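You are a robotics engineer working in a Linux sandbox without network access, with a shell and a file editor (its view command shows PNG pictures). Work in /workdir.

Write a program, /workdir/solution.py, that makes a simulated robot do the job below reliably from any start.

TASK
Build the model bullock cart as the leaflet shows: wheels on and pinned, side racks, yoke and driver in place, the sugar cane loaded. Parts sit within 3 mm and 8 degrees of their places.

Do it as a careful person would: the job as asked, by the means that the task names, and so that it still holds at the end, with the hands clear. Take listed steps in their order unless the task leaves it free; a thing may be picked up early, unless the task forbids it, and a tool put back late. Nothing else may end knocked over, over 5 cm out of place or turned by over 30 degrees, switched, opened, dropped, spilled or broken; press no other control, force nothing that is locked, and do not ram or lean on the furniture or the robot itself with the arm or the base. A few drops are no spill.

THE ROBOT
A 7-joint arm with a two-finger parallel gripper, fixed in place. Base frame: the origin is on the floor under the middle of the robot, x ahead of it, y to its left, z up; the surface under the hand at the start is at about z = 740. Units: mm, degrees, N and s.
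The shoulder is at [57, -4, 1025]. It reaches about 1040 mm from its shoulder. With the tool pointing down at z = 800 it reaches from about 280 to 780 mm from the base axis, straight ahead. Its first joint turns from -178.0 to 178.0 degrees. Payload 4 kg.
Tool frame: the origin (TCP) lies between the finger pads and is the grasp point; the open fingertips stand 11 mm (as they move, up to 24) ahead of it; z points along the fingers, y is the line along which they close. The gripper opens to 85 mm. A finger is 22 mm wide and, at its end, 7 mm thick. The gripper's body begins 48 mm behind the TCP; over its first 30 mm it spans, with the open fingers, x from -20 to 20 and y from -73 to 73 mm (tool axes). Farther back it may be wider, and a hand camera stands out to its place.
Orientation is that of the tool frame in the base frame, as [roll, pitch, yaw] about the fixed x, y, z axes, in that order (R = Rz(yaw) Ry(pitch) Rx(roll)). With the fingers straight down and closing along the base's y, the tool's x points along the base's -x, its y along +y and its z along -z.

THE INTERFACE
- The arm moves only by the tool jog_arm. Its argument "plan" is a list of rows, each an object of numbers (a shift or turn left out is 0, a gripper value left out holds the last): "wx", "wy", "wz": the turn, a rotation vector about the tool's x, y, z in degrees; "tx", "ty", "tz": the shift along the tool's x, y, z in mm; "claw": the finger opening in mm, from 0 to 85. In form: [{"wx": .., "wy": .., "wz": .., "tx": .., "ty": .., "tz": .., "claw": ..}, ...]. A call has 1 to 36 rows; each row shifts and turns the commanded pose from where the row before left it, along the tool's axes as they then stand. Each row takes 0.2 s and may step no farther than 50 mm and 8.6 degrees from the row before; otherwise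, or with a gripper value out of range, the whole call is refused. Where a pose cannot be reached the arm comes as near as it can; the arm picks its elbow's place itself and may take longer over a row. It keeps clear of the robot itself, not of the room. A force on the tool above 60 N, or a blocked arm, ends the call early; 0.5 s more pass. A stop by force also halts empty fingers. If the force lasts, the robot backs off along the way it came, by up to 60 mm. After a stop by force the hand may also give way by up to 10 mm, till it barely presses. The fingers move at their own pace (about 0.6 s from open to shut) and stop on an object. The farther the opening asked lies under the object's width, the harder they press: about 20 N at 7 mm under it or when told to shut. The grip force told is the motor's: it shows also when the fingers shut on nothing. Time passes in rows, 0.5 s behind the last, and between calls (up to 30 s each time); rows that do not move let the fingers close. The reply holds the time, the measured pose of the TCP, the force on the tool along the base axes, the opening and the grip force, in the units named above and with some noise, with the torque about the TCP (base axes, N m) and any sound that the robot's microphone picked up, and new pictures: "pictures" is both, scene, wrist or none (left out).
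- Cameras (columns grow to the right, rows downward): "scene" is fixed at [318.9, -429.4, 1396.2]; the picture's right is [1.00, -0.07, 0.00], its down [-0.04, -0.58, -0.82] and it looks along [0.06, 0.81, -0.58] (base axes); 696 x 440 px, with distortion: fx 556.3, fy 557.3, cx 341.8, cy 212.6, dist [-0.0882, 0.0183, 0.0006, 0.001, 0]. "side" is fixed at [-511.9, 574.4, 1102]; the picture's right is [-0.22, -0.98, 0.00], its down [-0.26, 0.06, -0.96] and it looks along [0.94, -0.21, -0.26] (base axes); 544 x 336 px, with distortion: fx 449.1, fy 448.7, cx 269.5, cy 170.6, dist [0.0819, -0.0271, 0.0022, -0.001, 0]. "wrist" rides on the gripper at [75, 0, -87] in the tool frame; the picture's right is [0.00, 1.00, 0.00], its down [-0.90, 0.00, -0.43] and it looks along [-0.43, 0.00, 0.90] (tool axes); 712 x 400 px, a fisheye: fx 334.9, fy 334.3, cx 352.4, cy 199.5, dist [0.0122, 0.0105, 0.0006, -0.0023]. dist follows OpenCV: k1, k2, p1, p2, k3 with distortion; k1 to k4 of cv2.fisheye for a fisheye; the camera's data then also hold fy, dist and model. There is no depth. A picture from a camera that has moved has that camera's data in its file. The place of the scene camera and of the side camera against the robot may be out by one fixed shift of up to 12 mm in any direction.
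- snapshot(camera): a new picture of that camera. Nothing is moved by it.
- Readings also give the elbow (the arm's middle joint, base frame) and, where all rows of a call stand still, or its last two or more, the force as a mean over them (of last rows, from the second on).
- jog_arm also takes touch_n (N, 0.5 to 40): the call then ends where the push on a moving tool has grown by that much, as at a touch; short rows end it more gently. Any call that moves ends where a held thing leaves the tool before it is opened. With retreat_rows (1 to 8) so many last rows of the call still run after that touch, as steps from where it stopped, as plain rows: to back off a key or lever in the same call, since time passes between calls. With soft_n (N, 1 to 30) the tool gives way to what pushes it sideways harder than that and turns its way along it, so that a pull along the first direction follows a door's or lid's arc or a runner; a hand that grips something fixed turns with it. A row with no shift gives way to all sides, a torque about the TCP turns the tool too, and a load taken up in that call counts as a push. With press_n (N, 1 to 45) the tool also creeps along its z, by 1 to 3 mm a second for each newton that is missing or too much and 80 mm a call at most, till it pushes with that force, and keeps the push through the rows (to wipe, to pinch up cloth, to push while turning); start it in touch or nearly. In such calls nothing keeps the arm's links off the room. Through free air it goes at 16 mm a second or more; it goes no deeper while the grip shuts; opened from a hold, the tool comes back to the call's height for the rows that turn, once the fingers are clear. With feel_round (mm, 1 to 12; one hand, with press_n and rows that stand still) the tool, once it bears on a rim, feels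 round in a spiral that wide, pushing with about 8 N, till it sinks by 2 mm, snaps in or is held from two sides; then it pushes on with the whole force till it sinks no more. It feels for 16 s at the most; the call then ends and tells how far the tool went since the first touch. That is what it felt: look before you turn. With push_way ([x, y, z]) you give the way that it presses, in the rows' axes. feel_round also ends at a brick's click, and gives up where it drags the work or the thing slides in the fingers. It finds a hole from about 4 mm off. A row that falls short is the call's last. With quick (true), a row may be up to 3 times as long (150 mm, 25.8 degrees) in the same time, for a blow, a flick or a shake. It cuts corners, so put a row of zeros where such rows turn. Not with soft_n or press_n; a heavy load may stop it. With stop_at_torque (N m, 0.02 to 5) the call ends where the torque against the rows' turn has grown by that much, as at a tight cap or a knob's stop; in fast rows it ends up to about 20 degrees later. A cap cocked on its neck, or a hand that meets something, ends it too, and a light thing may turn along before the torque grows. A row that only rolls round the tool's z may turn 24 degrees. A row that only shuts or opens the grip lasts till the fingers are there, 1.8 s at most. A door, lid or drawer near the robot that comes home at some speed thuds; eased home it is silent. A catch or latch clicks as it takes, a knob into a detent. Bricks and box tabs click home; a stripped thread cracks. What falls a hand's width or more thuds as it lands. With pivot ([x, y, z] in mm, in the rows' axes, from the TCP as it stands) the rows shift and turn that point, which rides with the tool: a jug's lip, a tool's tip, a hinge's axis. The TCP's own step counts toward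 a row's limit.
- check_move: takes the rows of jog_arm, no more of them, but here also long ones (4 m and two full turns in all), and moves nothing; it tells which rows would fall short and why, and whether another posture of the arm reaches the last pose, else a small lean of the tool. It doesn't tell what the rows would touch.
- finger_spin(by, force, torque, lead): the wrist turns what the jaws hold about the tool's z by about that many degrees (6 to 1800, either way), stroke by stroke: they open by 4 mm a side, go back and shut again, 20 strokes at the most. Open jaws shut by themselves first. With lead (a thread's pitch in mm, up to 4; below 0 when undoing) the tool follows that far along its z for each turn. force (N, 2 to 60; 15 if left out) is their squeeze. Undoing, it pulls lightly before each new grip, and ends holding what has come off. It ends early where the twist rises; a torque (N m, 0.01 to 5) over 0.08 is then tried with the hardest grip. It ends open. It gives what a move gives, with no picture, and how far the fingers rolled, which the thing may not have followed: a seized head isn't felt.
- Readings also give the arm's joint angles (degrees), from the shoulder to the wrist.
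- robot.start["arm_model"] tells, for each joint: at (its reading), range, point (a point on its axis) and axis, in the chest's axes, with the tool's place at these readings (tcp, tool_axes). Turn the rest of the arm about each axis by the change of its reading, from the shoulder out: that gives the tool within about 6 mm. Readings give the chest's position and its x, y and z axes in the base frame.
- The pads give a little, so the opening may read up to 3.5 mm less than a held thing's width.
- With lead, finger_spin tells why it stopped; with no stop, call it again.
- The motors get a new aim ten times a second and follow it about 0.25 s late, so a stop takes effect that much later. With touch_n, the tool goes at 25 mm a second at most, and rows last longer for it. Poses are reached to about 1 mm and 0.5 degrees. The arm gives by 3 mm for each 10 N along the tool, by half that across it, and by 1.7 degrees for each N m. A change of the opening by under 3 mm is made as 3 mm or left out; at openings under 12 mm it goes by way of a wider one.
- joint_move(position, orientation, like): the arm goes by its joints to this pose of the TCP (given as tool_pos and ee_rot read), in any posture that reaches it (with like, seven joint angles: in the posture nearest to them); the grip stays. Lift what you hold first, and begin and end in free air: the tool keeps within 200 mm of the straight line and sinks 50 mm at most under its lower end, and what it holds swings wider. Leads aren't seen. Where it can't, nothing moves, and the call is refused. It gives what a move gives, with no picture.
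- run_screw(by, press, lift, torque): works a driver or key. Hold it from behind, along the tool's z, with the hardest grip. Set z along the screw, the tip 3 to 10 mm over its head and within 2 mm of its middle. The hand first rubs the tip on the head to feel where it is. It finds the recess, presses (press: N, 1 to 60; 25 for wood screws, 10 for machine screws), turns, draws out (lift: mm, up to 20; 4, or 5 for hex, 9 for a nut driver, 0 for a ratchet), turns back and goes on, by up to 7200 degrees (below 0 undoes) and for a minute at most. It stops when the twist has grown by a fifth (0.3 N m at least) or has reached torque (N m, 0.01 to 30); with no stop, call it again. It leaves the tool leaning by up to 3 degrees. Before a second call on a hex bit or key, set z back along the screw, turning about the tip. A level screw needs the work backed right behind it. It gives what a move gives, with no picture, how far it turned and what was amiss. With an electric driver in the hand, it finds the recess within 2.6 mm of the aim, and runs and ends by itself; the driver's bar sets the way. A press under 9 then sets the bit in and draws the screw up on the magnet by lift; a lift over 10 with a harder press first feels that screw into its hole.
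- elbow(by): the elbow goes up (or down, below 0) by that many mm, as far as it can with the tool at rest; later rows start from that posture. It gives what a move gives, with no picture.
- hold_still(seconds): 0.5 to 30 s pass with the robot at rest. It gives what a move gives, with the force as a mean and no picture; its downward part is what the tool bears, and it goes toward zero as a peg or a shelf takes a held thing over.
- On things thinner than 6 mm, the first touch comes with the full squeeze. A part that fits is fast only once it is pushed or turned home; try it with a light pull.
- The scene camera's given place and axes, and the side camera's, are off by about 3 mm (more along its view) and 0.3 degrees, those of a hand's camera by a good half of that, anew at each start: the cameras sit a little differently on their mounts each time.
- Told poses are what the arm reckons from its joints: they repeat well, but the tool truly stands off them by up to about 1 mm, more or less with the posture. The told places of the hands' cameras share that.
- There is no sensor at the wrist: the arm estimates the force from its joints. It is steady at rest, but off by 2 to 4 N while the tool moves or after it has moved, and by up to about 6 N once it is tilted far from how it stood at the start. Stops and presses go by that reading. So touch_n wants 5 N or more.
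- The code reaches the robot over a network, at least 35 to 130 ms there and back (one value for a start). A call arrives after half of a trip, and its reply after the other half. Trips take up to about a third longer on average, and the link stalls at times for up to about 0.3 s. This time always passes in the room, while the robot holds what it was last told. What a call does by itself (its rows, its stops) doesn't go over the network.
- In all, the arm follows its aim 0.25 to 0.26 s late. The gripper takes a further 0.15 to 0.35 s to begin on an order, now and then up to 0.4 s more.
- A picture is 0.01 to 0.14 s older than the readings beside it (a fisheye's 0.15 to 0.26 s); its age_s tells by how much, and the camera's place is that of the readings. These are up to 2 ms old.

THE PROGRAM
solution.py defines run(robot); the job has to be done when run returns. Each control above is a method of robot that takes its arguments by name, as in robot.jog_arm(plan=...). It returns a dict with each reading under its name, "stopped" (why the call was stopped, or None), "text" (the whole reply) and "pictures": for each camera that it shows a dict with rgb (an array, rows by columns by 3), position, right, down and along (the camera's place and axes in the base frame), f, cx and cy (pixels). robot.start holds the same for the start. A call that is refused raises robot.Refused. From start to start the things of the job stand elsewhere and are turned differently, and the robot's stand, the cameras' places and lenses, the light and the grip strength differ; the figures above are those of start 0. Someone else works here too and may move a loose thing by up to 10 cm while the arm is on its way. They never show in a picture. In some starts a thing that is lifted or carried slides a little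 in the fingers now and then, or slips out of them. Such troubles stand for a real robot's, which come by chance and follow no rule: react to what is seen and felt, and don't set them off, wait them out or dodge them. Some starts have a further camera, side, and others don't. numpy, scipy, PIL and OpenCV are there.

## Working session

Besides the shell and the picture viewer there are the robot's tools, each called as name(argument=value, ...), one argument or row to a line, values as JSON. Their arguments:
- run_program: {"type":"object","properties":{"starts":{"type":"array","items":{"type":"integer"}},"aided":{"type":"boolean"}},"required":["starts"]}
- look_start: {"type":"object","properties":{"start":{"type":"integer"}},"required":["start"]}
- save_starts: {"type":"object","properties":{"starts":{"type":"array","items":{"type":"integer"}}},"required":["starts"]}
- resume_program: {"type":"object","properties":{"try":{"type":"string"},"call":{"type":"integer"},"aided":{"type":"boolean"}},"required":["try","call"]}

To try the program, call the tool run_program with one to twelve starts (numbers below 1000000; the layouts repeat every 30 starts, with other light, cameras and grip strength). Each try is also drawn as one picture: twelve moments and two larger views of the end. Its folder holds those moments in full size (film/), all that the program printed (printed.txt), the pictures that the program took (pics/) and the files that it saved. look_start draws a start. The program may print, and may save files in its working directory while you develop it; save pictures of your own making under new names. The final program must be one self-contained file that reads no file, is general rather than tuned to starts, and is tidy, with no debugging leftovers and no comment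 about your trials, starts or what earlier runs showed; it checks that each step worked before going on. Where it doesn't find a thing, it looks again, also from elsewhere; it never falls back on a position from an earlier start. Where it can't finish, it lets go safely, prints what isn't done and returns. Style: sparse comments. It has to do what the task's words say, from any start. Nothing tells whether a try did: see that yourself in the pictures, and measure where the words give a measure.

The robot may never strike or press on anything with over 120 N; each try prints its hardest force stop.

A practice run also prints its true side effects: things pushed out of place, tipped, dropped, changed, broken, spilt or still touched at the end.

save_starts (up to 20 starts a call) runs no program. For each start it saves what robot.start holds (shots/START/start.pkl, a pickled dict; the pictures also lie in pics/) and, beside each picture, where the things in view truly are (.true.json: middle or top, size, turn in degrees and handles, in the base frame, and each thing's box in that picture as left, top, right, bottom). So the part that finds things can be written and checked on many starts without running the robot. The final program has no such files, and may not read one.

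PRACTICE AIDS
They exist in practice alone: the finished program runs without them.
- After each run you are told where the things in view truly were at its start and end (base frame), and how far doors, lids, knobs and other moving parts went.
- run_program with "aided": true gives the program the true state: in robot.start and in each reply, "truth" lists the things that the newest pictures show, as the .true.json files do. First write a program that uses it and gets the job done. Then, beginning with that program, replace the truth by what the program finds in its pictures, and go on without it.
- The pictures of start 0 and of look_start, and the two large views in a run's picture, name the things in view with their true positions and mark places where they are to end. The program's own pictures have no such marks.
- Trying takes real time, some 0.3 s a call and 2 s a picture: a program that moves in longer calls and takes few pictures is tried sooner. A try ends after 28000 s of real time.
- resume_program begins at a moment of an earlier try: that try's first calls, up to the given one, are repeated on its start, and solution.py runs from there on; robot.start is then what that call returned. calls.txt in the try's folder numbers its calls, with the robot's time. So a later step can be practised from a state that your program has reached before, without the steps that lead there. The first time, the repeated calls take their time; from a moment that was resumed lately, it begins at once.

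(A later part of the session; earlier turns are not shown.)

```bash
cd /workdir; cat src/e_plan.py
```

```text
# ---------------------------------------------------------------- planning

SHOULDER = np.array([60.0, 0, 1025])
UPPER_ARM, FOREARM, WRIST = 420.8, 314.4, 309.5
OPEN = 85

Pick = namedtuple("Pick", "cost tool grip opening")
Put = namedtuple("Put", "cost turn drop opening")


def wrist_roll(tool):
    """The last joint's angle with the elbow up, or None where the arm can't take the pose that way."""
    reach = tool[:3, 3] - WRIST * tool[:3, 2] - SHOULDER
    far, reach = norm(reach), unit(reach)
    if not 260 < far < 726:
        return None
    cos = (far ** 2 + FOREARM ** 2 - UPPER_ARM ** 2) / (2 * far * FOREARM)
    forearm = cos * reach + np.sqrt(1 - cos ** 2) * unit(reach * reach[2] - Z)
    hinge = unit(np.cross(forearm, tool[:3, 2]))
    if not 14 < angle(forearm, tool[:3, 2]) < 110 or hinge @ np.cross(Z, reach) < -0.1:
        return None
    return bearing([tool[:3, 0] @ np.cross(tool[:3, 2], hinge), tool[:3, 0] @ hinge])


def strain(tool):
    slope = angle(tool[:3, 2], -Z)
    roll = wrist_roll(tool) if slope < 70 else None
    if roll is None or abs(roll) > 160:
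        return np.inf
    far = norm(tool[:3, 3] - WRIST * tool[:3, 2] - SHOULDER)
    return slope ** 2 / 150 + max(abs(roll) - 110, 0) / 3 + max(far - 700, 0)


def polar(tool, roll=None):
    """Bearing, radius, height, lean and twist of a tool pose; paths are straight in these."""
    offset = tool[:3, 3] - SHOULDER
    local = turn(Z, -bearing(offset)) @ tool
    lean = swing(-Z, local[:3, 2])
    roll = (wrist_roll(tool) or 0) if roll is None else roll
    twist = roll + wrap(bearing((motion(-lean) @ local)[:3, 0]) - roll)
    return np.array([bearing(offset), norm(offset[:2]), tool[2, 3], *lean[3:5], twist])


def unpolar(way):
    heading, radius, height, lean_x, lean_y, twist = way
    return (shift(*SHOULDER[:2], height) @ turn(Z, heading) @ motion([radius, 0, 0, lean_x, lean_y, 0])
            @ turn(Z, twist) @ turn(X, 180))


def pointing(point, lean, twist):
    """The tool at a point, leaning away from the robot."""
    offset = point - SHOULDER
    return unpolar([bearing(offset), norm(offset[:2]), point[2], 0, -lean, twist])


def polar_path(stations):
    path = []
    for a, b in zip(stations, stations[1:]):
        d = b - a
        run = norm([np.radians(d[0]) * max(a[1], b[1]), d[1], d[2]])
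        count = int(max(run / 40, (norm(d[3:5]) + abs(d[5]) + abs(d[0])) / 8)) + 1
        path += [unpolar(a + d * (k + 1) / count) for k in range(count)]
    return path


def lowest(bulk, pose):
    return carry(pose, bulk.corners)[:, 2].min()


def clearance(bulk, pose, bodies):
    gap = min(AMPLE, lowest(bulk, pose) - TABLE)
    for body in bodies:
        if norm(body.at - pose[:3, 3]) < body.shape.size + bulk.size:
            relative = inv(pose) @ body.pose
            gap = min(gap, bulk.gap(carry(relative, body.shape.cloud)), body.shape.gap(carry(inv(relative), bulk.corners)))
    return gap


def tightness(bulk, poses, bodies):
    """What it costs to pass close by things; infinite where one would be touched."""
    gap = AMPLE
    for pose in poses:
        gap = min(gap, clearance(bulk, pose, bodies))
        if gap < 0.4:
            return np.inf
    return 25 / gap


def backed(tool, distances=(0, 7, 16, 28, 42, 60)):
    return [tool @ shift(z=-d) for d in distances]


def by_strain(tools):
    costs = [strain(tool) for tool in tools]
    return [(costs[k], k) for k in np.argsort(costs) if costs[k] < np.inf]


def plan_pick(kind, pose, grip, bodies, limit=np.inf, like=None):
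    tools, best = pose @ np.array(TURNS[kind]) @ grip.pose, None
    tools = tools if like is None else tools[turned(like, tools) < 20]
    for cost, k in by_strain(tools):
        if cost + 7 >= limit:
            break
        for slack in (16, 9, 5) if strain(tools[k] @ shift(z=-30)) < np.inf else ():
            extra = tightness(hand(grip.width + slack), backed(tools[k]), bodies)
            if cost + extra + 50 / slack < limit and tightness(hand(grip.width), [tools[k]], bodies) < np.inf:
                limit = cost + extra + 50 / slack
                best = Pick(limit, tools[k], grip, grip.width + slack)
            if extra < 50 / slack:
                break
    return best


def way_in(seat, pose):
    """Poses from home back along the seat's way, and up from there."""
    poses = [moved(pose, -seat.way * d) for d in np.linspace(0, seat.entry + 6, 2 + int(seat.entry / 8))]
    return poses + [moved(poses[-1], Z * d) for d in (15, 35, 60)]


def plan_put(seat, hold, width, bodies, limit=np.inf):
    turns, best = TURNS[seat.kind], None
    tools = seat.pose @ np.array(turns) @ inv(hold)
    for cost, k in by_strain(tools):
        for drop in seat.drops:
            if cost + 5 * drop + 10 >= limit:
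                break
            tool = moved(tools[k], -seat.way * drop)
            poses = way_in(seat, tool)
            total = cost + 5 * drop + tightness(hand(width), poses, bodies)
            for slack in (12, 6) if total < limit and strain(poses[-4]) < np.inf else ():
                extra = 50 / slack + tightness(hand(width + slack), backed(tool), bodies)
                if total + extra < limit:
                    limit = total + extra
                    best = Put(limit, turns[k], drop, width + slack)
    return best


def plan_grip(kind, pose, bodies, put_cost):
    """The cheapest pick, given what it would cost to put the part down from each grip."""
    best, limit = None, np.inf
    for grip in sorted(GRIPS[kind], key=lambda g: g.cost):
        pick = plan_pick(kind, pose, grip, bodies, limit - grip.cost)
        total = pick.cost + grip.cost + put_cost(grip, limit - pick.cost - grip.cost) if pick else np.inf
        if total < limit:
            best, limit = pick._replace(cost=total), total
    return best


def plan_mount(kind, pose, seat, bodies):
    def put_cost(grip, limit):
        put = plan_put(seat, inv(grip.pose), grip.width, bodies, limit)
        return put.cost if put else np.inf

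    return plan_grip(kind, pose, bodies, put_cost)


def blockers(seat, bodies):
    """The loose parts in the way of a part going to its seat."""
    return [b for b in bodies if b.shape.rests and not b.seat and min(
        SHAPES[seat.kind].gap(carry(inv(pose) @ b.pose, b.shape.cloud)) for pose in way_in(seat, seat.pose)) < 6]


def plan_route(start, roll, goal, loads, bodies):
    """Poses that take the tool to the goal: straight if that is near, or else over the top of everything."""
    def gap(tool):
        return min(clearance(bulk, tool @ hold, bodies) for bulk, hold in loads)

    def raised(way, inward):
        way = way - (0, inward, 0, 0, 0, 0)
        way[2] = max(way[2], height)
        while way[1] > 380 and wrist_roll(unpolar(way)) is None:
            way *= (1, 0.98, 1, 0.97, 0.97, 1)
        return way

    a, b = polar(start, roll), polar(goal)
    wanted = min(12, gap(start), gap(goal)) - 1
    tops = [carry(o.pose, o.shape.corners)[:, 2].max() for o in bodies if o.kind != "leaflet"]
    between = [unpolar(a + (b - a) * t) for t in np.linspace(0, 1, 7)]
    hang = max(tool[2, 3] - lowest(bulk, tool @ hold) for tool in between for bulk, hold in loads)
    options = [[a, b]] if norm(start[:3, 3] - goal[:3, 3]) < 130 and turned(start, goal) < 35 else []
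    for extra, inward in ((0, 0), (0, 50), (40, 0), (40, 110), (100, 60), (100, 180)):
        height = max(tops + [TABLE + 90]) + 22 + hang + extra
        ends = [raised(a, 0), raised(a, inward), raised(b, inward), raised(b, 0)]
        options += [[a, *ends, b], [a, *ends[1:3], b]][:2 if inward else 1]
    best, widest = None, 0
    for stations in options:
        path = polar_path([s for k, s in enumerate(stations) if not k or abs(s - stations[k - 1]).max() > 0.01])
        least = min([gap(tool) for tool in path], default=AMPLE)
        if least >= wanted:
            return path
        if least > widest:
            best, widest = path, least
    if best is None:
        raise Trouble("there is no free way for the hand")
    return best


# ---------------------------------------------------------------- the arm

class Arm:
    def __init__(self, robot):
        self.robot = robot
        self.note(robot.start)

    def note(self, reply):
        self.pose = shift(*reply["tool_pos"])
        self.pose[:3, :3] = Rotation.from_euler("xyz", reply["ee_rot"], degrees=True).as_matrix()
        self.opening, self.roll = reply["gripper_width"], reply["joint angles"][6]
        dbg_reply(reply)
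        return reply

    def jog(self, rows, **options):
        return self.note(self.robot.jog_arm(plan=rows, **options))

    def follow(self, poses, **options):
        """Runs through the poses; returns the reason if it was stopped."""
        steps = [inv(a) @ b for a, b in zip([self.pose] + poses, poses)]
        rows = [dict(zip(("tx", "ty", "tz", "wx", "wy", "wz"), map(float, [*s[:3, 3], *rotvec(s)]))) for s in steps]
        for k in range(0, len(rows), 36):
            stopped = self.jog(rows[k:k + 36], **options)["stopped"]
            if stopped:
                return stopped
        return None

    def line(self, goal, stride=25, **options):
        step = np.r_[goal[:3, 3] - self.pose[:3, 3], rotvec(goal @ inv(self.pose))]
        count = int(max(norm(step[:3]) / stride, norm(step[3:]) / 6)) + 1
        return self.follow([nudge(self.pose, step * (k + 1) / count) for k in range(count)], **options)

    def off(self, goal):
        return norm(goal[:3, 3] - self.pose[:3, 3])

    def settle(self, goal, within=0.35):
        for _ in range(4):
            if self.off(goal) > within or turned(self.pose, goal) > 0.5:
                self.line(goal)

    def claw(self, opening):
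        self.jog([{"claw": float(opening)}, {}])

    def unfold(self, tool):
        """Goes to a high pose with the elbow up, whatever the posture was."""
        heading, *_, twist = polar(tool)
        self.note(self.robot.joint_move(
            position=tool[:3, 3].tolist(), like=[float(heading), 25, 0, 80, 0, 70, float(twist)],
            orientation=Rotation.from_matrix(tool[:3, :3]).as_euler("xyz", degrees=True).tolist()))
```

```bash
cd /workdir; cat src/f_task.py
```

```text
# ---------------------------------------------------------------- the job

PECKS = [np.zeros(2)] + [radius * np.array([np.cos(t), np.sin(t)]) for radius, count in ((0.8, 6), (1.6, 10))
                         for t in np.arange(count) * 2 * np.pi / count]
TOLERANCE, TILT_TOLERANCE = 2.5, 7.0


class Builder:
    def __init__(self, robot):
        self.robot, self.arm, self.world, self.camera = robot, Arm(robot), World(), Camera()
        self.held = self.hold = self.width = None
        self.heading, self.tries_in_grip, self.facing_forward = 0, 0, False

    # ------------------------------------------------------------ moving and looking

    def loads(self):
        return [(hand(round(self.arm.opening)), UPRIGHT)] + ([(self.held.shape, self.hold)] if self.held else [])

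    def roomy(self, tool):
        bodies = self.world.besides(self.held)
        return strain(tool) < np.inf and all(clearance(bulk, tool @ hold, bodies) > 8 for bulk, hold in self.loads())

    def check_hold(self):
        if self.held and self.arm.opening < self.width - 5:
            part, self.held = self.held, None
            self.world.bodies.remove(part)
            raise Trouble(f"the {part.kind} slipped out of the fingers")

    def go(self, goal):
        arm = self.arm
        stopped = arm.follow(plan_route(arm.pose, arm.roll, goal, self.loads(), self.world.besides(self.held)))
        self.check_hold()
        if not stopped and arm.off(goal) > 3:
            arm.settle(goal, 2)
        if stopped or arm.off(goal) > 8:
            raise Trouble(stopped or "the arm fell short")

    def look(self):
        picture = self.arm.jog([{}, {}], pictures="wrist")["pictures"]["wrist"]
        self.check_hold()
        if self.held:
            self.held.pose = self.arm.pose @ self.hold
        view = View(self.camera, picture, self.arm.pose, self.arm.opening)
        dbg_view(self, view)
        return view

    def look_from(self, tools):
        """A picture from the first of these poses that has room, in a list."""
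        for tool in tools:
            if self.roomy(tool):
                self.go(tool)
                return [self.look()]
        return []

    def look_around(self, tool):
        """Two pictures from behind a tool pose, one of them from the side."""
        inward = -unit((tool[:3, 3] - SHOULDER) * (1, 1, 0))
        side = 1 if (self.arm.pose[:3, 3] - tool[:3, 3]) @ tool[:3, 1] > 0 else -1
        views = []
        for asides in ((60 * side, -60 * side, 35 * side, -35 * side), (0,)):
            views += self.look_from(moved(tool @ shift(0, aside, -back), inward * pull + Z * up)
                                    for up, pull in ((0, 0), (0, 30), (35, 30), (35, 70), (80, 110))
                                    for back in (80, 105, 60) for aside in asides)
        if not views:
            raise Trouble("there is no room to look from")
        return views

    def vantage(self, point):
        tools = [pointing(point, lean, twist) for lean in (0, 15, 30, 45) for twist in (90, -90, 0, 135, -135)]
        return next((t for t in tools if self.roomy(t @ shift(z=-105))), tools[-1])

    def survey(self, heading, radius=525, twist=90, asides=(-40, -20, 0, 20, 40)):
        tools = [unpolar([heading + aside, radius, 1080, 0, 0, twist]) @ turn(Y, 18) for aside in asides]
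        tools = sorted(tools, key=lambda t: bearing(t[:3, 3]), reverse=bool(polar(self.arm.pose)[0] > heading))
        return [view for tool in tools for view in self.look_from([tool])]

    def prepare(self):
        scene = self.robot.start["pictures"]["scene"]
        eye, sight = np.array(scene["position"]), np.array(scene["along"])
        self.heading = bearing(eye + sight * (TABLE - eye[2]) / sight[2] - SHOULDER)
        self.arm.claw(OPEN)
        try:
            self.arm.unfold(unpolar([self.heading - 40, 450, 1100, 0, 0, 90]))
        except self.robot.Refused:
            self.arm.line(moved(self.arm.pose, Z * max(1080 - self.arm.pose[2, 3], 0)))
        views = self.survey(self.heading)
        calibrate(self.camera, views)
        self.world.discover(views)
        self.search(set(STOCK))

    def search(self, kinds):
        """Surveys the table from ever new places while one of these things is missing."""
        for radius, twist, aside in ((490, -90, 0), (580, 90, 10), (420, 90, -10), (560, -90, -10)):
            if not kinds & set(self.world.missing()):
                return
            if self.world.all("cart"):
                self.heading = bearing(self.world.cart.at - SHOULDER)
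            views = self.survey(self.heading + aside, radius, twist)
            self.world.review(views)
            self.world.discover(views)

    def examine(self, part, tool):
        views = self.look_around(tool)
        self.world.review(views, part)
        if not self.world.locate(part, views):
            self.world.bodies.remove(part)
            self.world.discover(views)
            raise Trouble(f"the {part.kind} isn't where it was")
        return views

    # ------------------------------------------------------------ taking a part

    def take(self, part, seat):
        """Picks a part up in a grip from which it can go to the seat, whose pose is in the base frame."""
        others = self.world.besides(part)
        pick = plan_mount(part.kind, part.pose, seat, others)
        for _ in range(3):
            if not pick:
                raise Trouble(f"no grip suits the {part.kind}")
            views = self.examine(part, pick.tool)
            others, before = self.world.besides(part), pick.tool
            pick = (plan_pick(part.kind, part.pose, pick.grip, others, like=before)
                    or plan_mount(part.kind, part.pose, seat, others))
            if pick and turned(before, pick.tool) < 25 and norm((before - pick.tool)[:3, 3]) < 25:
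                break
        else:
            raise Trouble(f"the {part.kind} doesn't stay in one place")
        dbg_pick(part, pick)
        self.reach(pick)
        view = self.look()
        before = part.pose
        for v in views + [view]:
            v.explain(others)
        fit = self.world.fit(part.kind, part.pose, views + [view], others)
        dbg_fit("preclose", Body(part.kind, fit.pose), fit, views + [view])
        if self.world.gone([part], [view]) or not sound(fit) or norm((fit.pose - before)[:3, 3]) > 3.5:
            raise Trouble(f"the {part.kind} isn't between the fingers")
        part.pose = fit.pose
        self.close(part, pick.grip)
        self.withdraw()
        self.track(self.look(), fresh=True)

    def reach(self, pick):
        arm = self.arm
        arm.claw(pick.opening)
        self.go(pick.tool @ shift(z=-30))
        arm.settle(pick.tool @ shift(z=-30), 0.6)
        if arm.line(pick.tool, 3, touch_n=8):
            if arm.off(pick.tool) > 3:
                raise Trouble("the fingers met something")
            arm.line(arm.pose @ shift(z=-1.5))
        else:
            arm.settle(pick.tool, 0.6)

    def close(self, part, grip):
        """Shuts the fingers, which centre the part and square it to themselves."""
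        arm = self.arm
        arm.claw(0)
        dbg("  closed", arm.opening)
        if abs(arm.opening - grip.width) > 4:
            raise Trouble(f"the fingers didn't close on the {part.kind}")
        meant, seen = inv(grip.pose), inv(arm.pose) @ part.pose
        if part.kind in ROUND:
            seen = frame(seen[:3, 3], seen[:3, 2] * np.sign(seen[:3, 2] @ meant[:3, 2]), meant[:3, 0])
        else:
            seen = min(seen @ np.array(TURNS[part.kind]), key=lambda pose: turned(meant, pose))
        step = np.r_[(seen - meant)[:3, 3], rotvec(seen @ inv(meant))]
        dbg("  off grip", step)
        self.held, self.hold, self.width = part, nudge(meant, step * (1, 0, 1, 0, 1, 0)), arm.opening
        part.seat, part.doubted, self.tries_in_grip = None, False, 0

    def withdraw(self):
        """Draws the held part off the axle if it is on one, and lifts it."""
        arm, part = self.arm, self.held
        part.pose = arm.pose @ self.hold
        for seat in SEATS[:2] if part.kind == "wheel" else ():
            offset, _ = self.world.error(part, seat)
            left = seat.entry + offset @ seat.way
            if norm(offset[1:]) < 8 and 0 < left < seat.entry + 10:
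                arm.line(moved(arm.pose, -seat.on(self.world.cart.pose).way * (left + 6)), 3)
        arm.line(moved(arm.pose, Z * 30), 5)
        self.check_hold()

    def track(self, view, fresh=False):
        """Notices whether the held part has slid or swung in the fingers."""
        part, others, tool = self.held, self.world.besides(self.held), view.tool
        pads = tool @ shift(z=fingertip(self.width) - 10)
        down = unit(-Z + tool[:3, 1] * tool[2, 1])
        axes = frame(pads[:3, 3], down, np.cross(tool[:3, 1], down))
        view.explain(others)
        lever = (inv(axes) @ tool @ self.hold @ shift(*part.shape.dots[:, :3].mean(0)))[0, 3]
        swings = (0, -8 * np.sign(lever), -20 * np.sign(lever)) if abs(lever) > 7 else (0,)
        fits = []
        for slid, swung in product((0, 2, 5, 8, 12), swings):
            body = Body(part.kind, axes @ motion([0, 0, slid, 0, swung, 0]) @ inv(axes) @ tool @ self.hold)
            spread = [0.3, 0.3, 3 if slid else 0.3, 0.7, 5 if swung else 0.8, 0.7]
            outline = refine(body, [view], others, spread, (4, 3, 2, 2), axes)
            seen, suit, _ = view.weigh(part.shape, body.pose[None], 1200)[:, 0]
            fits.append((outline + suit / (seen + 0.02) - 0.07 * (bool(slid) + bool(swung)), body.pose))
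        score, pose = max(fits, key=lambda f: f[0])
        dbg_track(self, view, fits, pose)
        if score > 0.9 and (fresh or pose is not fits[0][1]):
            part.pose, self.hold = pose, inv(tool) @ pose

    # ------------------------------------------------------------ putting a part down

    def home(self, seat, put):
        return moved(seat.pose @ put.turn @ inv(self.hold), -seat.way * put.drop)

    def poised(self, seat, put, gap):
        return moved(self.home(seat, put), -seat.way * (seat.entry - put.drop + gap))

    def plan_put(self, seat):
        put = plan_put(seat, self.hold, round(self.width), self.world.besides(self.held))
        if not put or blockers(seat, self.world.besides(self.held)):
            raise Trouble(f"the way for the {seat.kind} isn't free")
        return put

    def line_up(self, seat, base):
        """Brings the held part to just before a seat on the base body, looking at both as it comes."""
        for _ in range(4):
            put, before = self.plan_put(seat.on(base.pose)), base.pose
            ready = self.poised(seat.on(base.pose), put, 6)
            inward = -unit((ready[:3, 3] - SHOULDER) * (1, 1, 0))
            views = self.look_from(moved(ready, Z * up + inward * pull)
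                                   for pull in (0, 20, 50, 90) for up in (60, 85, 40, 120))
            if not views:
                raise Trouble("there is no room to look from")
            self.track(views[0])
            self.world.review(views, base, self.held)
            if not self.world.locate(base, views):
                raise Trouble(f"the {base.kind} isn't where it was")
            if norm((base.pose - before)[:3, 3]) > 10 or turned(base.pose, before) > 5:
                continue
            put, before = self.plan_put(seat.on(base.pose)), base.pose
            self.go(self.poised(seat.on(base.pose), put, 6))
            views.append(self.look())
            self.track(views[1])
            if self.world.gone([base], views[1:]):
                self.world.locate(base, views[1:])
            elif self.world.locate(base, views) and norm((base.pose - before)[:3, 3]) < 5:
                dbg_put(self, seat, put)
                return put
            self.arm.line(moved(self.arm.pose, Z * 30))
        raise Trouble(f"the {base.kind} doesn't stay in one place")

    def drop_in(self, seat, put):
        """Lowers the held part into its hole, trying round about where it meets the rim."""
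        arm = self.arm
        for peck in PECKS:
            aside = np.r_[peck, 0]
            arm.settle(moved(self.poised(seat, put, 3), aside), 0.3)
            home = moved(self.home(seat, put), aside)
            touched = arm.line(moved(home, -Z * (0 if put.drop else 1.5)), 1.2, touch_n=6)
            self.check_hold()
            left = arm.pose[2, 3] - home[2, 3]
            dbg("  peck", peck, "left %.1f" % left, (arm.pose - home)[:2, 3], bool(touched))
            if left < 2.5:
                arm.line(moved(arm.pose, Z * (0.8 if touched else 0)))
                return
            arm.line(moved(arm.pose, Z * (seat.entry - put.drop + 3 - left)), 4)
        raise Trouble(f"the {seat.kind} doesn't go in")

    def slide_on(self, seat, put):
        """Pushes the held wheel onto the axle; the light cart giving way shows that the bore has missed."""
        arm, cart = self.arm, self.world.cart
        for peck in (0, -0.8, 0.8, -1.6, 1.6):
            placed = seat.on(cart.pose)
            arm.settle(moved(self.poised(placed, put, 2), Z * peck), 0.3)
            touched = arm.line(moved(self.poised(placed, put, -7), Z * peck), 1.2, touch_n=8)
            before = cart.pose
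            if not self.world.locate(cart, [self.look()]):
                break
            pushed = (seat.on(cart.pose).pose - placed.pose)[:3, 3] @ placed.way
            dbg("  engage", peck, "pushed %.1f" % pushed, (cart.pose - before)[:3, 3], bool(touched))
            if pushed < 2 and not touched:
                arm.line(moved(arm.pose, placed.way * (seat.entry - 7 + pushed)), 2, touch_n=10)
                return self.check_hold()
            arm.line(moved(arm.pose, -placed.way * 6), 3)
        arm.line(moved(arm.pose, -seat.on(cart.pose).way * 10), 3)
        raise Trouble("the wheel doesn't go onto the axle")

    def open_and_leave(self, opening):
        arm = self.arm
        arm.claw(opening)
        arm.line(arm.pose @ shift(z=-35), 7)
        for _ in range(3):
            if clearance(hand(OPEN), arm.pose, self.world.bodies) < 10:
                arm.line(moved(arm.pose, Z * 25))
        arm.claw(OPEN)

    def let_go(self, opening):
        part, self.held = self.held, None
        part.pose = self.arm.pose @ self.hold
        self.open_and_leave(opening)
        return part

    def mount(self, seat):
        cart = self.world.cart
        self.tries_in_grip += 1
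        put = self.line_up(seat, cart)
        if seat.kind == "wheel":
            self.slide_on(seat, put)
        else:
            self.drop_in(seat.on(cart.pose), put)
        tool = self.arm.pose
        part = self.let_go(put.opening)
        part.pose = seat.on(cart.pose).pose
        self.verify(part, seat, tool)

    def verify(self, part, seat, tool):
        part.seat = None
        self.world.locate(self.world.cart, self.examine(part, tool))
        if not self.seated(part, seat):
            raise Trouble(f"the {part.kind} doesn't sit right")
        part.seat = seat

    def seated(self, part, seat):
        offset, tilt = self.world.error(part, seat)
        dbg("  seated?", part.kind, offset, "%.1f" % tilt)
        return norm(offset) < TOLERANCE and tilt < TILT_TOLERANCE

    def spots(self, part, board):
        """Free places along the middle of a board, in its frame, from which the part can be mounted."""
        others = self.world.besides(part)
        seats = [s.on(self.world.cart.pose) for s in self.open_seats() if s.kind == part.kind]
        for lay, y, yaw in product(LAYS[part.kind], (0, -70, 70), (0, 90, 180, 270, 45, 135, 225, 315)):
            spot = Seat(part.kind, shift(0, y, 20 - lowest(part.shape, lay)) @ turn(Z, yaw) @ lay, -Z, 4)
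            pose = board.pose @ spot.pose
            if (clearance(part.shape, moved(pose, Z * 10), [b for b in others if b is not board]) > 15
                    and any(plan_mount(part.kind, pose, seat, others) for seat in seats)):
                yield spot

    def set_aside(self, part):
        """Sets a part down on the emptier board, to have it out of the way or to take it in another grip."""
        others = self.world.besides(part)
        boards = sorted(self.world.all("board"), key=lambda b: sum(norm(o.at - b.at) < 170 for o in others))
        for board, spot in ((board, spot) for board in boards for spot in self.spots(part, board)):
            placed = spot.on(board.pose)
            if (plan_put(placed, self.hold, round(self.width), others) if self.held
                    else plan_mount(part.kind, part.pose, placed, others)):
                break
        else:
            raise Trouble(f"the {part.kind} can't be set aside")
        dbg("ASIDE", part.kind, spot.pose[:3, 2:].T)
        if not self.held:
            self.take(part, placed)
        put = self.line_up(spot, board)
        if self.arm.line(moved(self.home(spot.on(board.pose), put), -Z * 3), 1.2, touch_n=6):
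            self.arm.line(moved(self.arm.pose, Z * 1.5))
        self.check_hold()
        self.let_go(put.opening)

    # ------------------------------------------------------------ the driver's facing

    def gaze_error(self, doll):
        """By how much the doll has to be turned to look ahead."""
        ahead, marks = bearing(-self.world.cart.pose[:3, 1]), []
        head = doll.at + Z * 18.5
        for asides in ((45, -45), (130, -130), (85, -85, 180)):
            for aside in asides:
                views = self.look_from(
                    shift(*head) @ turn(Z, ahead + aside * scale) @ turn(Y, lean) @ turn(X, 180) @ shift(25, 0, -back)
                    for scale in (1, 1.3) for lean in (15, 5, -10) for back in (35, 50, 70))
                for view in views:
                    seen = Body(doll.kind, doll.pose)
                    refine(seen, views, self.world.besides(doll), [1, 1, 0.3, 0.3, 0.3, 0.1], (4, 2, 2))
                    marks.append(eye_marks(seen, view))
            facing, plain = gaze(marks) if marks else (0, 0)
            dbg("  gaze", wrap(ahead - facing), "%.2f" % plain)
            if plain > (0.2 if len(marks) < 3 else 0.1):
                return wrap(ahead - facing)
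        raise Trouble("the driver's face can't be made out")

    def face_forward(self):
        arm, doll = self.arm, self.world.all("driver")[0]
        seat, grip = doll.seat, GRIPS["driver"][0]
        for _ in range(4):
            by = self.gaze_error(doll)
            if abs(by) < 3.5:
                self.facing_forward = True
                return
            tool = pointing(doll.at, 0, -by / 2)
            self.verify(doll, seat, tool)
            self.reach(Pick(0, pointing(doll.at + Z * grip.pose[2, 3], 0, -by / 2), grip, grip.width + 10))
            arm.claw(0)
            count = int(abs(by) / 8) + 1
            arm.follow([nudge(arm.pose, [0, 0, 0, 0, 0, by * (k + 1) / count]) for k in range(count)])
            self.open_and_leave(grip.width + 10)
        raise Trouble("the driver doesn't face forward")

    # ------------------------------------------------------------ the steps

    def open_seats(self):
        return [seat for seat in SEATS if not any(b.seat is seat for b in self.world.bodies)]

    def fill(self, seats):
        """Does the next thing needed to get a part into one of these seats, which take the same kind."""
        world, kind = self.world, seats[0].kind
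        self.search({"cart", kind})
        parts = [b for b in world.all(kind) if not b.seat]
        if not parts or not world.all("cart"):
            raise Trouble(f"no {kind} can be found")
        options, in_the_way = [], []
        for part, seat in product([self.held] if self.held else parts, seats):
            placed, others = seat.on(world.cart.pose), world.besides(part)
            if not self.held and not part.doubted and norm(world.error(part, seat)[0]) < 6:
                part.doubted = True
                return self.verify(part, seat, self.vantage(part.at))
            in_the_way += blockers(placed, others)
            plan = not blockers(placed, others) and (
                plan_put(placed, self.hold, round(self.width), others) if self.held
                else plan_mount(kind, part.pose, placed, others))
            options += [(plan.cost, part, seat)] if plan else []
        if self.held and (not options or self.tries_in_grip > 1):
            return self.set_aside(self.held)
        if not options:
            part = (in_the_way or parts)[0]
            self.examine(part, self.vantage(part.at))
            part.doubted, doubted = True, part.doubted
            return self.set_aside(part) if doubted else None
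        _, part, seat = min(options, key=lambda option: option[0])
        if not self.held:
            self.take(part, seat.on(world.cart.pose))
        return self.mount(seat)

    def inspect(self):
        """Looks the finished model over; a part that doesn't show plainly in its place gets a closer look."""
        world = self.world
        middle = carry(world.cart.pose, np.array([[0, -60, 120.0]]))[0]
        views = [v for twist in (90, -90) for v in self.look_from(
            pointing(middle, lean, twist) @ shift(z=-back) for lean in (0, 15) for back in (70, 110))]
        if not views or not world.locate(world.cart, views):
            raise Trouble("the cart isn't where it was")
        for part in [b for b in world.bodies if b.seat]:
            for view in views:
                view.explain(world.besides(part))
            fit = world.fit(part.kind, part.pose, views, world.besides(part))
            dbg_fit("final", Body(part.kind, fit.pose), fit, views)
            if not (sound(fit) and self.seated(Body(part.kind, fit.pose), part.seat)):
                self.verify(part, part.seat, self.vantage(part.at))

    def advance(self):
        """Does the next step; true once all is done."""
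        seats = self.open_seats()
        if self.held and self.held.kind != seats[0].kind:
            self.set_aside(self.held)
        elif seats and seats[0].kind != "cane":
            self.facing_forward &= seats[0].kind != "driver"
            self.fill([s for s in seats if s.kind == seats[0].kind])
        elif not self.facing_forward:
            self.face_forward()
        elif seats:
            self.fill(seats)
        else:
            self.inspect()
            return True
        return False

    def get_clear(self):
        if self.held:
            self.withdraw()
        elif self.arm.opening < OPEN - 5:
            self.open_and_leave(self.arm.opening + 8)

    def recover(self):
        self.get_clear()
        views = self.survey(polar(self.arm.pose)[0], np.clip(polar(self.arm.pose)[1], 420, 560), asides=(-15, 0, 15))
        self.world.review(views, self.held)
        self.world.discover(views)

    def build(self):
        """Works through the steps; returns what stopped it, if anything did."""
        step, troubles = self.prepare, []
        for _ in range(70):
            try:
                if step():
                    return None
                step = self.advance
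            except (Trouble, self.robot.Refused) as trouble:
                print("Trying again:", trouble)
                troubles.append(str(trouble))
                if troubles[-5:] == [str(trouble)] * 5 or len(troubles) > 24:
                    break
                step = self.recover if self.world.all("cart") else self.prepare
        return troubles[-1] if troubles else "too many steps"

    def finish(self):
        """Lays down what is still held, and lifts the hand clear."""
        with suppress(Trouble, self.robot.Refused):
            if self.held:
                self.set_aside(self.held)
        with suppress(Trouble, self.robot.Refused):
            if self.held:
                self.arm.line(moved(self.arm.pose, Z * (TABLE - self.arm.pose[2, 3])), 5, touch_n=6)
                self.let_go(self.width + 12)
            self.get_clear()
            self.go(unpolar([polar(self.arm.pose)[0], 420, 1080, 0, 0, np.clip(self.arm.roll, -90, 90)]))


def run(robot):
    builder = Builder(robot)
    trouble = builder.build()
    builder.finish()
    if trouble:
        print(f"Not done ({trouble}); still to fit:", ", ".join(s.kind for s in builder.open_seats()) or "nothing")
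    else:
        print("The cart is built.")
```

```bash
cd /workdir; cat dev/hooks.py dev/lib.py dev/show.py; ls runs/009_start3
```

```text
import pickle as _pickle, time as _time
LEVEL=1; LOG=[]; TRUTH=[None]; CALLS=[0]; T0=_time.time()
KIND={'model cart with bullocks':'cart','cart wheel':'wheel','brass linch pin':'pin','side rack':'rack','yoke':'yoke','driver doll':'driver','sugar cane bundle':'cane','load board':'board','wheel board':'board'}
np.set_printoptions(precision=1,suppress=True,linewidth=200)
OUT=[]
def dbg(*a,level=1):
    if level<=LEVEL: print(*a,flush=True)
def truth_err(body,truth):
    T=[t for t in truth or [] if KIND.get(t['name'])==body.kind]
    if not T: return ''
    p=body.at+(body.pose[:3,:3]@[1,-89.7,46] if body.kind=='cart' else 0); t=min(T,key=lambda t:norm(t['centre']-p))
    return 'err %s tilt %.0f/%s'%((p-t['centre']).round(1),angle(body.pose[:3,2],Z),t['tilt'])
def dbg_fit(tag,body,fit,views):
    dbg(tag,body.kind,','.join(str(getattr(v,'n','')) for v in views),body.at.round(1),'NONE' if not fit else ' '.join('%.2f'%x for x in fit[1:]),truth_err(body,[t for t in getattr(views[-1],'truth',[])] or [t for v in views[::-1] for t in getattr(v,'truth',[])]))
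def dbg_reply(reply):
    TRUTH[0]=reply.get('truth'); CALLS[0]+=1
    if reply.get('stopped'): dbg('   stop:',reply['stopped'][:60],reply['contact_force'],reply.get('sound') or '',level=2)
def dbg_view(b,view):
    view.n=len(LOG)+1; view.truth=TRUTH[0] or []
    LOG.append(dict(n=view.n,call=CALLS[0]-1,tool=view.tool,opening=view.opening,told=view.told,focal=view.focal,centre=view.centre,dist=view.dist,mount=b.camera.mount,truth=view.truth,
        bodies=[(o.kind,o.pose,SEATS.index(o.seat) if o.seat else None) for o in b.world.bodies],held=b.world.bodies.index(b.held) if b.held else None,hold=b.hold,width=b.width))
    _pickle.dump(LOG,open('log.pkl','wb'))
def dbg_pick(part,pick):
    dbg('PICK',part.kind,'call',CALLS[0]-1,'t %.0f'%(_time.time()-T0),'grip',[g is pick.grip for g in GRIPS[part.kind]].index(True),'open',pick.opening,'slope %.0f roll %.0f cost %.0f'%(angle(pick.tool[:3,2],-Z),wrist_roll(pick.tool),pick.cost))
def dbg_put(b,seat,put):
    T=b.arm.pose; dbg('PUT',seat.kind,'call',CALLS[0]-1,'drop',put.drop,'open',put.opening,'slope %.0f roll %.0f cost %.0f'%(angle(T[:3,2],-Z),b.arm.roll,put.cost))
def dbg_track(b,view,fits,pose):
    H=inv(view.tool)@pose; k=[f[1] is pose for f in fits].index(True)
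    dbg('  track',view.n,'k',k,'%.2f/%.2f'%(fits[k][0],fits[0][0]),np.r_[(H-b.hold)[:3,3],rotvec(H@inv(b.hold))],truth_err(Body(b.held.kind,pose),view.truth))
import glob,pickle,time,sys
exec(''.join(open(f).read() for f in sorted(glob.glob('/workdir/src/[a-f]_*.py'))))
exec(open('/workdir/dev/hooks.py').read())
KIND={'model cart with bullocks':'cart','cart wheel':'wheel','brass linch pin':'pin','side rack':'rack','yoke':'yoke','driver doll':'driver','sugar cane bundle':'cane','load board':'board','wheel board':'board'}
def load(f,cam=None):
    d=pickle.load(open(f,'rb')); T=np.eye(4); T[:3,:3]=d['R']; T[:3,3]=d['p']
    v=View(cam or Camera(),d['pic'],T,d['w']); v.truth=d.get('truth') or []; v.name=f; return v
def truth_body(t):
    k=KIND.get(t['name'])
    if not k: return None
    T=shift(*t['centre'])@turn(Z,t['yaw'])
    if k=='cart': T=T@shift(-1,89.7,0); T[2,3]=740
    if k=='board': T[2,3]=740
    if k=='wheel': T=T@turn(Y,90) if t['centre'][2]>770 else T
    return Body(k,T)
def outline(v,bodies,im=None,sc=1,col=(0,255,255)):
    if im is None: im=cv2.resize(v.rgb.astype(np.uint8),None,fx=sc,fy=sc,interpolation=cv2.INTER_CUBIC)
    for b in bodies:
        p=v.edges(b,[o for o in bodies if o is not b],2)
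        if not len(p): continue
        uv=v.project(carry(b.pose,p[:,:3])); m=misses_of(v,p,b.pose)
        for u,mm,r in zip(uv,m,p[:,8]):
            cv2.circle(im,(int(round((u[0]+.5)*sc-.5)),int(round((u[1]+.5)*sc-.5))),0 if sc<3 else 1,col if r and abs(mm)<1 else (255,0,255),-1)
    return im
def crop(v,b,bodies,size=300,pad=1.25):
    uv=v.project(carry(b.pose,b.shape.corners)); c=(uv.min(0)+uv.max(0))/2; h=max(np.ptp(uv,axis=0).max()*pad/2,20); sc=size/2/h
    M=np.array([[sc,0,size/2-sc*c[0]],[0,sc,size/2-sc*c[1]]])
    im=cv2.warpAffine(v.rgb.astype(np.uint8),M,(size,size),flags=cv2.INTER_CUBIC)
    p=v.edges(b,[o for o in bodies if o is not b],2)
    if len(p):
        uv=v.project(carry(b.pose,p[:,:3]))@M[:,:2].T+M[:,2]; m=misses_of(v,p,b.pose)
        for u,mm,r in zip(uv,m,p[:,8]): cv2.circle(im,(int(round(u[0])),int(round(u[1]))),1,(0,255,255) if r and abs(mm)<1 else (255,0,255),-1)
    return im
def save(name,ims,cols=3):
    h=max(i.shape[0] for i in ims); w=max(i.shape[1] for i in ims)
    ims=[cv2.copyMakeBorder(i,0,h-i.shape[0],0,w-i.shape[1],0) for i in ims]
    while len(ims)%cols: ims.append(ims[0]*0)
    cv2.imwrite(f'/workdir/pics/{name}.png',np.vstack([np.hstack(ims[k:k+cols]) for k in range(0,len(ims),cols)])[:,:,::-1])
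def from_start(s,cam=None):
    T=shift(*s['tool_pos']); T[:3,:3]=Rotation.from_euler('xyz',s['ee_rot'],degrees=True).as_matrix()
    return View(cam or Camera(),s['pictures']['wrist'],T,s['gripper_width'])
def dims(groups,spread,prior=1.0,show=True):
    """groups: list of (body, views, others); fits the bounds of every solid and one pose per group"""
    shape=groups[0][0].shape; S=shape.solids; lo=np.array([s.corners.min(0) for s in S]); hi=np.array([s.corners.max(0) for s in S])
    n=6*len(S); N=n+6*len(groups); Js=[];ms=[];ws=[]
    for g,(b,views,others) in enumerate(groups):
        for v in views:
            p=v.edges(b,others,3)
            if not len(p): continue
            k=np.argmin([abs(s.distance(p[:,:3]))+(9 if s.colour==0 else 0) for s in S],axis=0); f=(p[:,:3]-lo[k])/(hi[k]-lo[k])
            m=misses_of(v,p,b.pose); J=np.zeros((len(p),N),np.float32)
            for a in range(3):
                q=p.copy(); q[:,a]+=.01; d=(misses_of(v,q,b.pose)-m)/.01
                J[np.arange(len(p)),6*k+2*a]=d*(1-f[:,a]); J[np.arange(len(p)),6*k+2*a+1]=d*f[:,a]
            for a in range(6): J[:,n+6*g+a]=(misses_of(v,p,b.pose@motion(.01*np.eye(6)[a]))-m)/.01
            Js.append(J);ms.append(m);ws.append(p[:,7]*p[:,8])
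    J=np.vstack(Js);m=np.concatenate(ms);w0=np.concatenate(ws); x=np.zeros(N); P=np.r_[np.full(n,prior),np.tile(spread,len(groups))]**-2.
    for it in range(8):
        r=m+J@x; w=w0/(1+(r/max(.4,1.5-it*.3))**2)/.25/8; H=J.T@(w[:,None]*J).astype(np.float32)+np.diag(P); x=-np.linalg.solve(H,J.T@(w*m))
    print('median miss',np.median(abs(m)).round(3),'->',np.median(abs(m+J@x)).round(3))
    info=np.diag(H)
    for i,s in enumerate(S):
        if s.colour==0: continue
        o=np.c_[lo[i],hi[i]].ravel()
        print('%-7s'%list(PALETTE)[s.colour],' '.join(('%7.2f(%+.1f)'%(o[j]+x[6*i+j],x[6*i+j]) if info[6*i+j]>8 else '%7.1f(  ? )'%o[j]) for j in range(6)))
    return x[n:].reshape(-1,6)
def start_views(st):
    c=Camera(); S=[load(f'/workdir/runs/007_start{st}/survey{k}.pkl',c) for k in range(5)]; calibrate(c,S); return c,S
def near_groups(st,c):
    G={}
    for f in sorted(glob.glob(f'/workdir/runs/007_start{st}/near_*.pkl')): G.setdefault(f.split('near_')[1].rsplit('_',1)[0],[]).append(load(f,c))
    return G
def tilt_modes(t,b):
    return [b.pose] if t['tilt']<5 or b.kind in('cart','board') else None
def rect(v,T,xr,yr,sc,step=10):
    A,B=np.meshgrid(np.arange(xr[0],xr[1],1/sc),np.arange(yr[1],yr[0],-1/sc))
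    im=np.clip(sample(v.rgb,v.project(carry(T,np.stack([A,B,0*A],-1).reshape(-1,3))).reshape(*A.shape,2)),0,255).astype(np.uint8)
    for x in range(int(np.ceil(xr[0]/step))*step,int(xr[1])+1,step):
        u=int(round((x-xr[0])*sc)); im[::4,u:u+1]=(0,255,255); cv2.putText(im,str(x),(u+1,10),0,.35,(0,0,0),1)
    for y in range(int(np.ceil(yr[0]/step))*step,int(yr[1])+1,step):
        w=int(round((yr[1]-y)*sc)); im[w:w+1,::4]=(0,255,255); cv2.putText(im,str(y),(1,w-1),0,.35,(0,0,0),1)
    return im
class Run:
    def __init__(s,name):
        s.dir=glob.glob(f'/workdir/runs/{name}*')[0]; s.log=pickle.load(open(s.dir+'/log.pkl','rb')); s.cam=Camera()
        s.files=sorted(glob.glob(s.dir+'/pics/*_wrist.png'))[-len(s.log):]
        for n in range(1,min(6,len(s.log))): s.view(n)
    def view(s,n):
        e=s.log[n-1]; T=e['told']; s.cam.mount=e['mount']
        pic=dict(rgb=cv2.imread(s.files[n-1])[:,:,::-1].copy(),position=T[:3,3],along=T[:3,2],right=T[:3,0],f=e['focal'][0],fy=e['focal'][1],cx=e['centre'][0],cy=e['centre'][1],dist=e['dist'])
        v=View(s.cam,pic,e['tool'],e['opening']); v.n=n; v.truth=e['truth']; return v
    def world(s,n):
        e=s.log[n-1]; w=World()
        for k,p,seat in e['bodies']:
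            b=Body(k,p); b.seat=None if seat is None else SEATS[seat]; w.bodies.append(b)
        w.held=None if e['held'] is None else w.bodies[e['held']]; return w
def nearest(w,kind,v): return min(w.all(kind),key=lambda b:norm(b.at-v.tool[:3,3]))
exec(open('/workdir/dev/lib.py').read())
# show.py run kind|full n...
r=Run(sys.argv[1]); ims=[]
for n in map(int,sys.argv[3:]):
    v=r.view(n); w=r.world(n)
    ims.append(outline(v,w.bodies) if sys.argv[2]=='full' else crop(v,w.held if w.held and w.held.kind==sys.argv[2] else nearest(w,sys.argv[2],v),w.bodies,330,2.0))
save('m',ims,2 if sys.argv[2]=='full' else min(len(ims),4))
calls.txt
film
film.png
log.pkl
pics
printed.txt
solution.py
```

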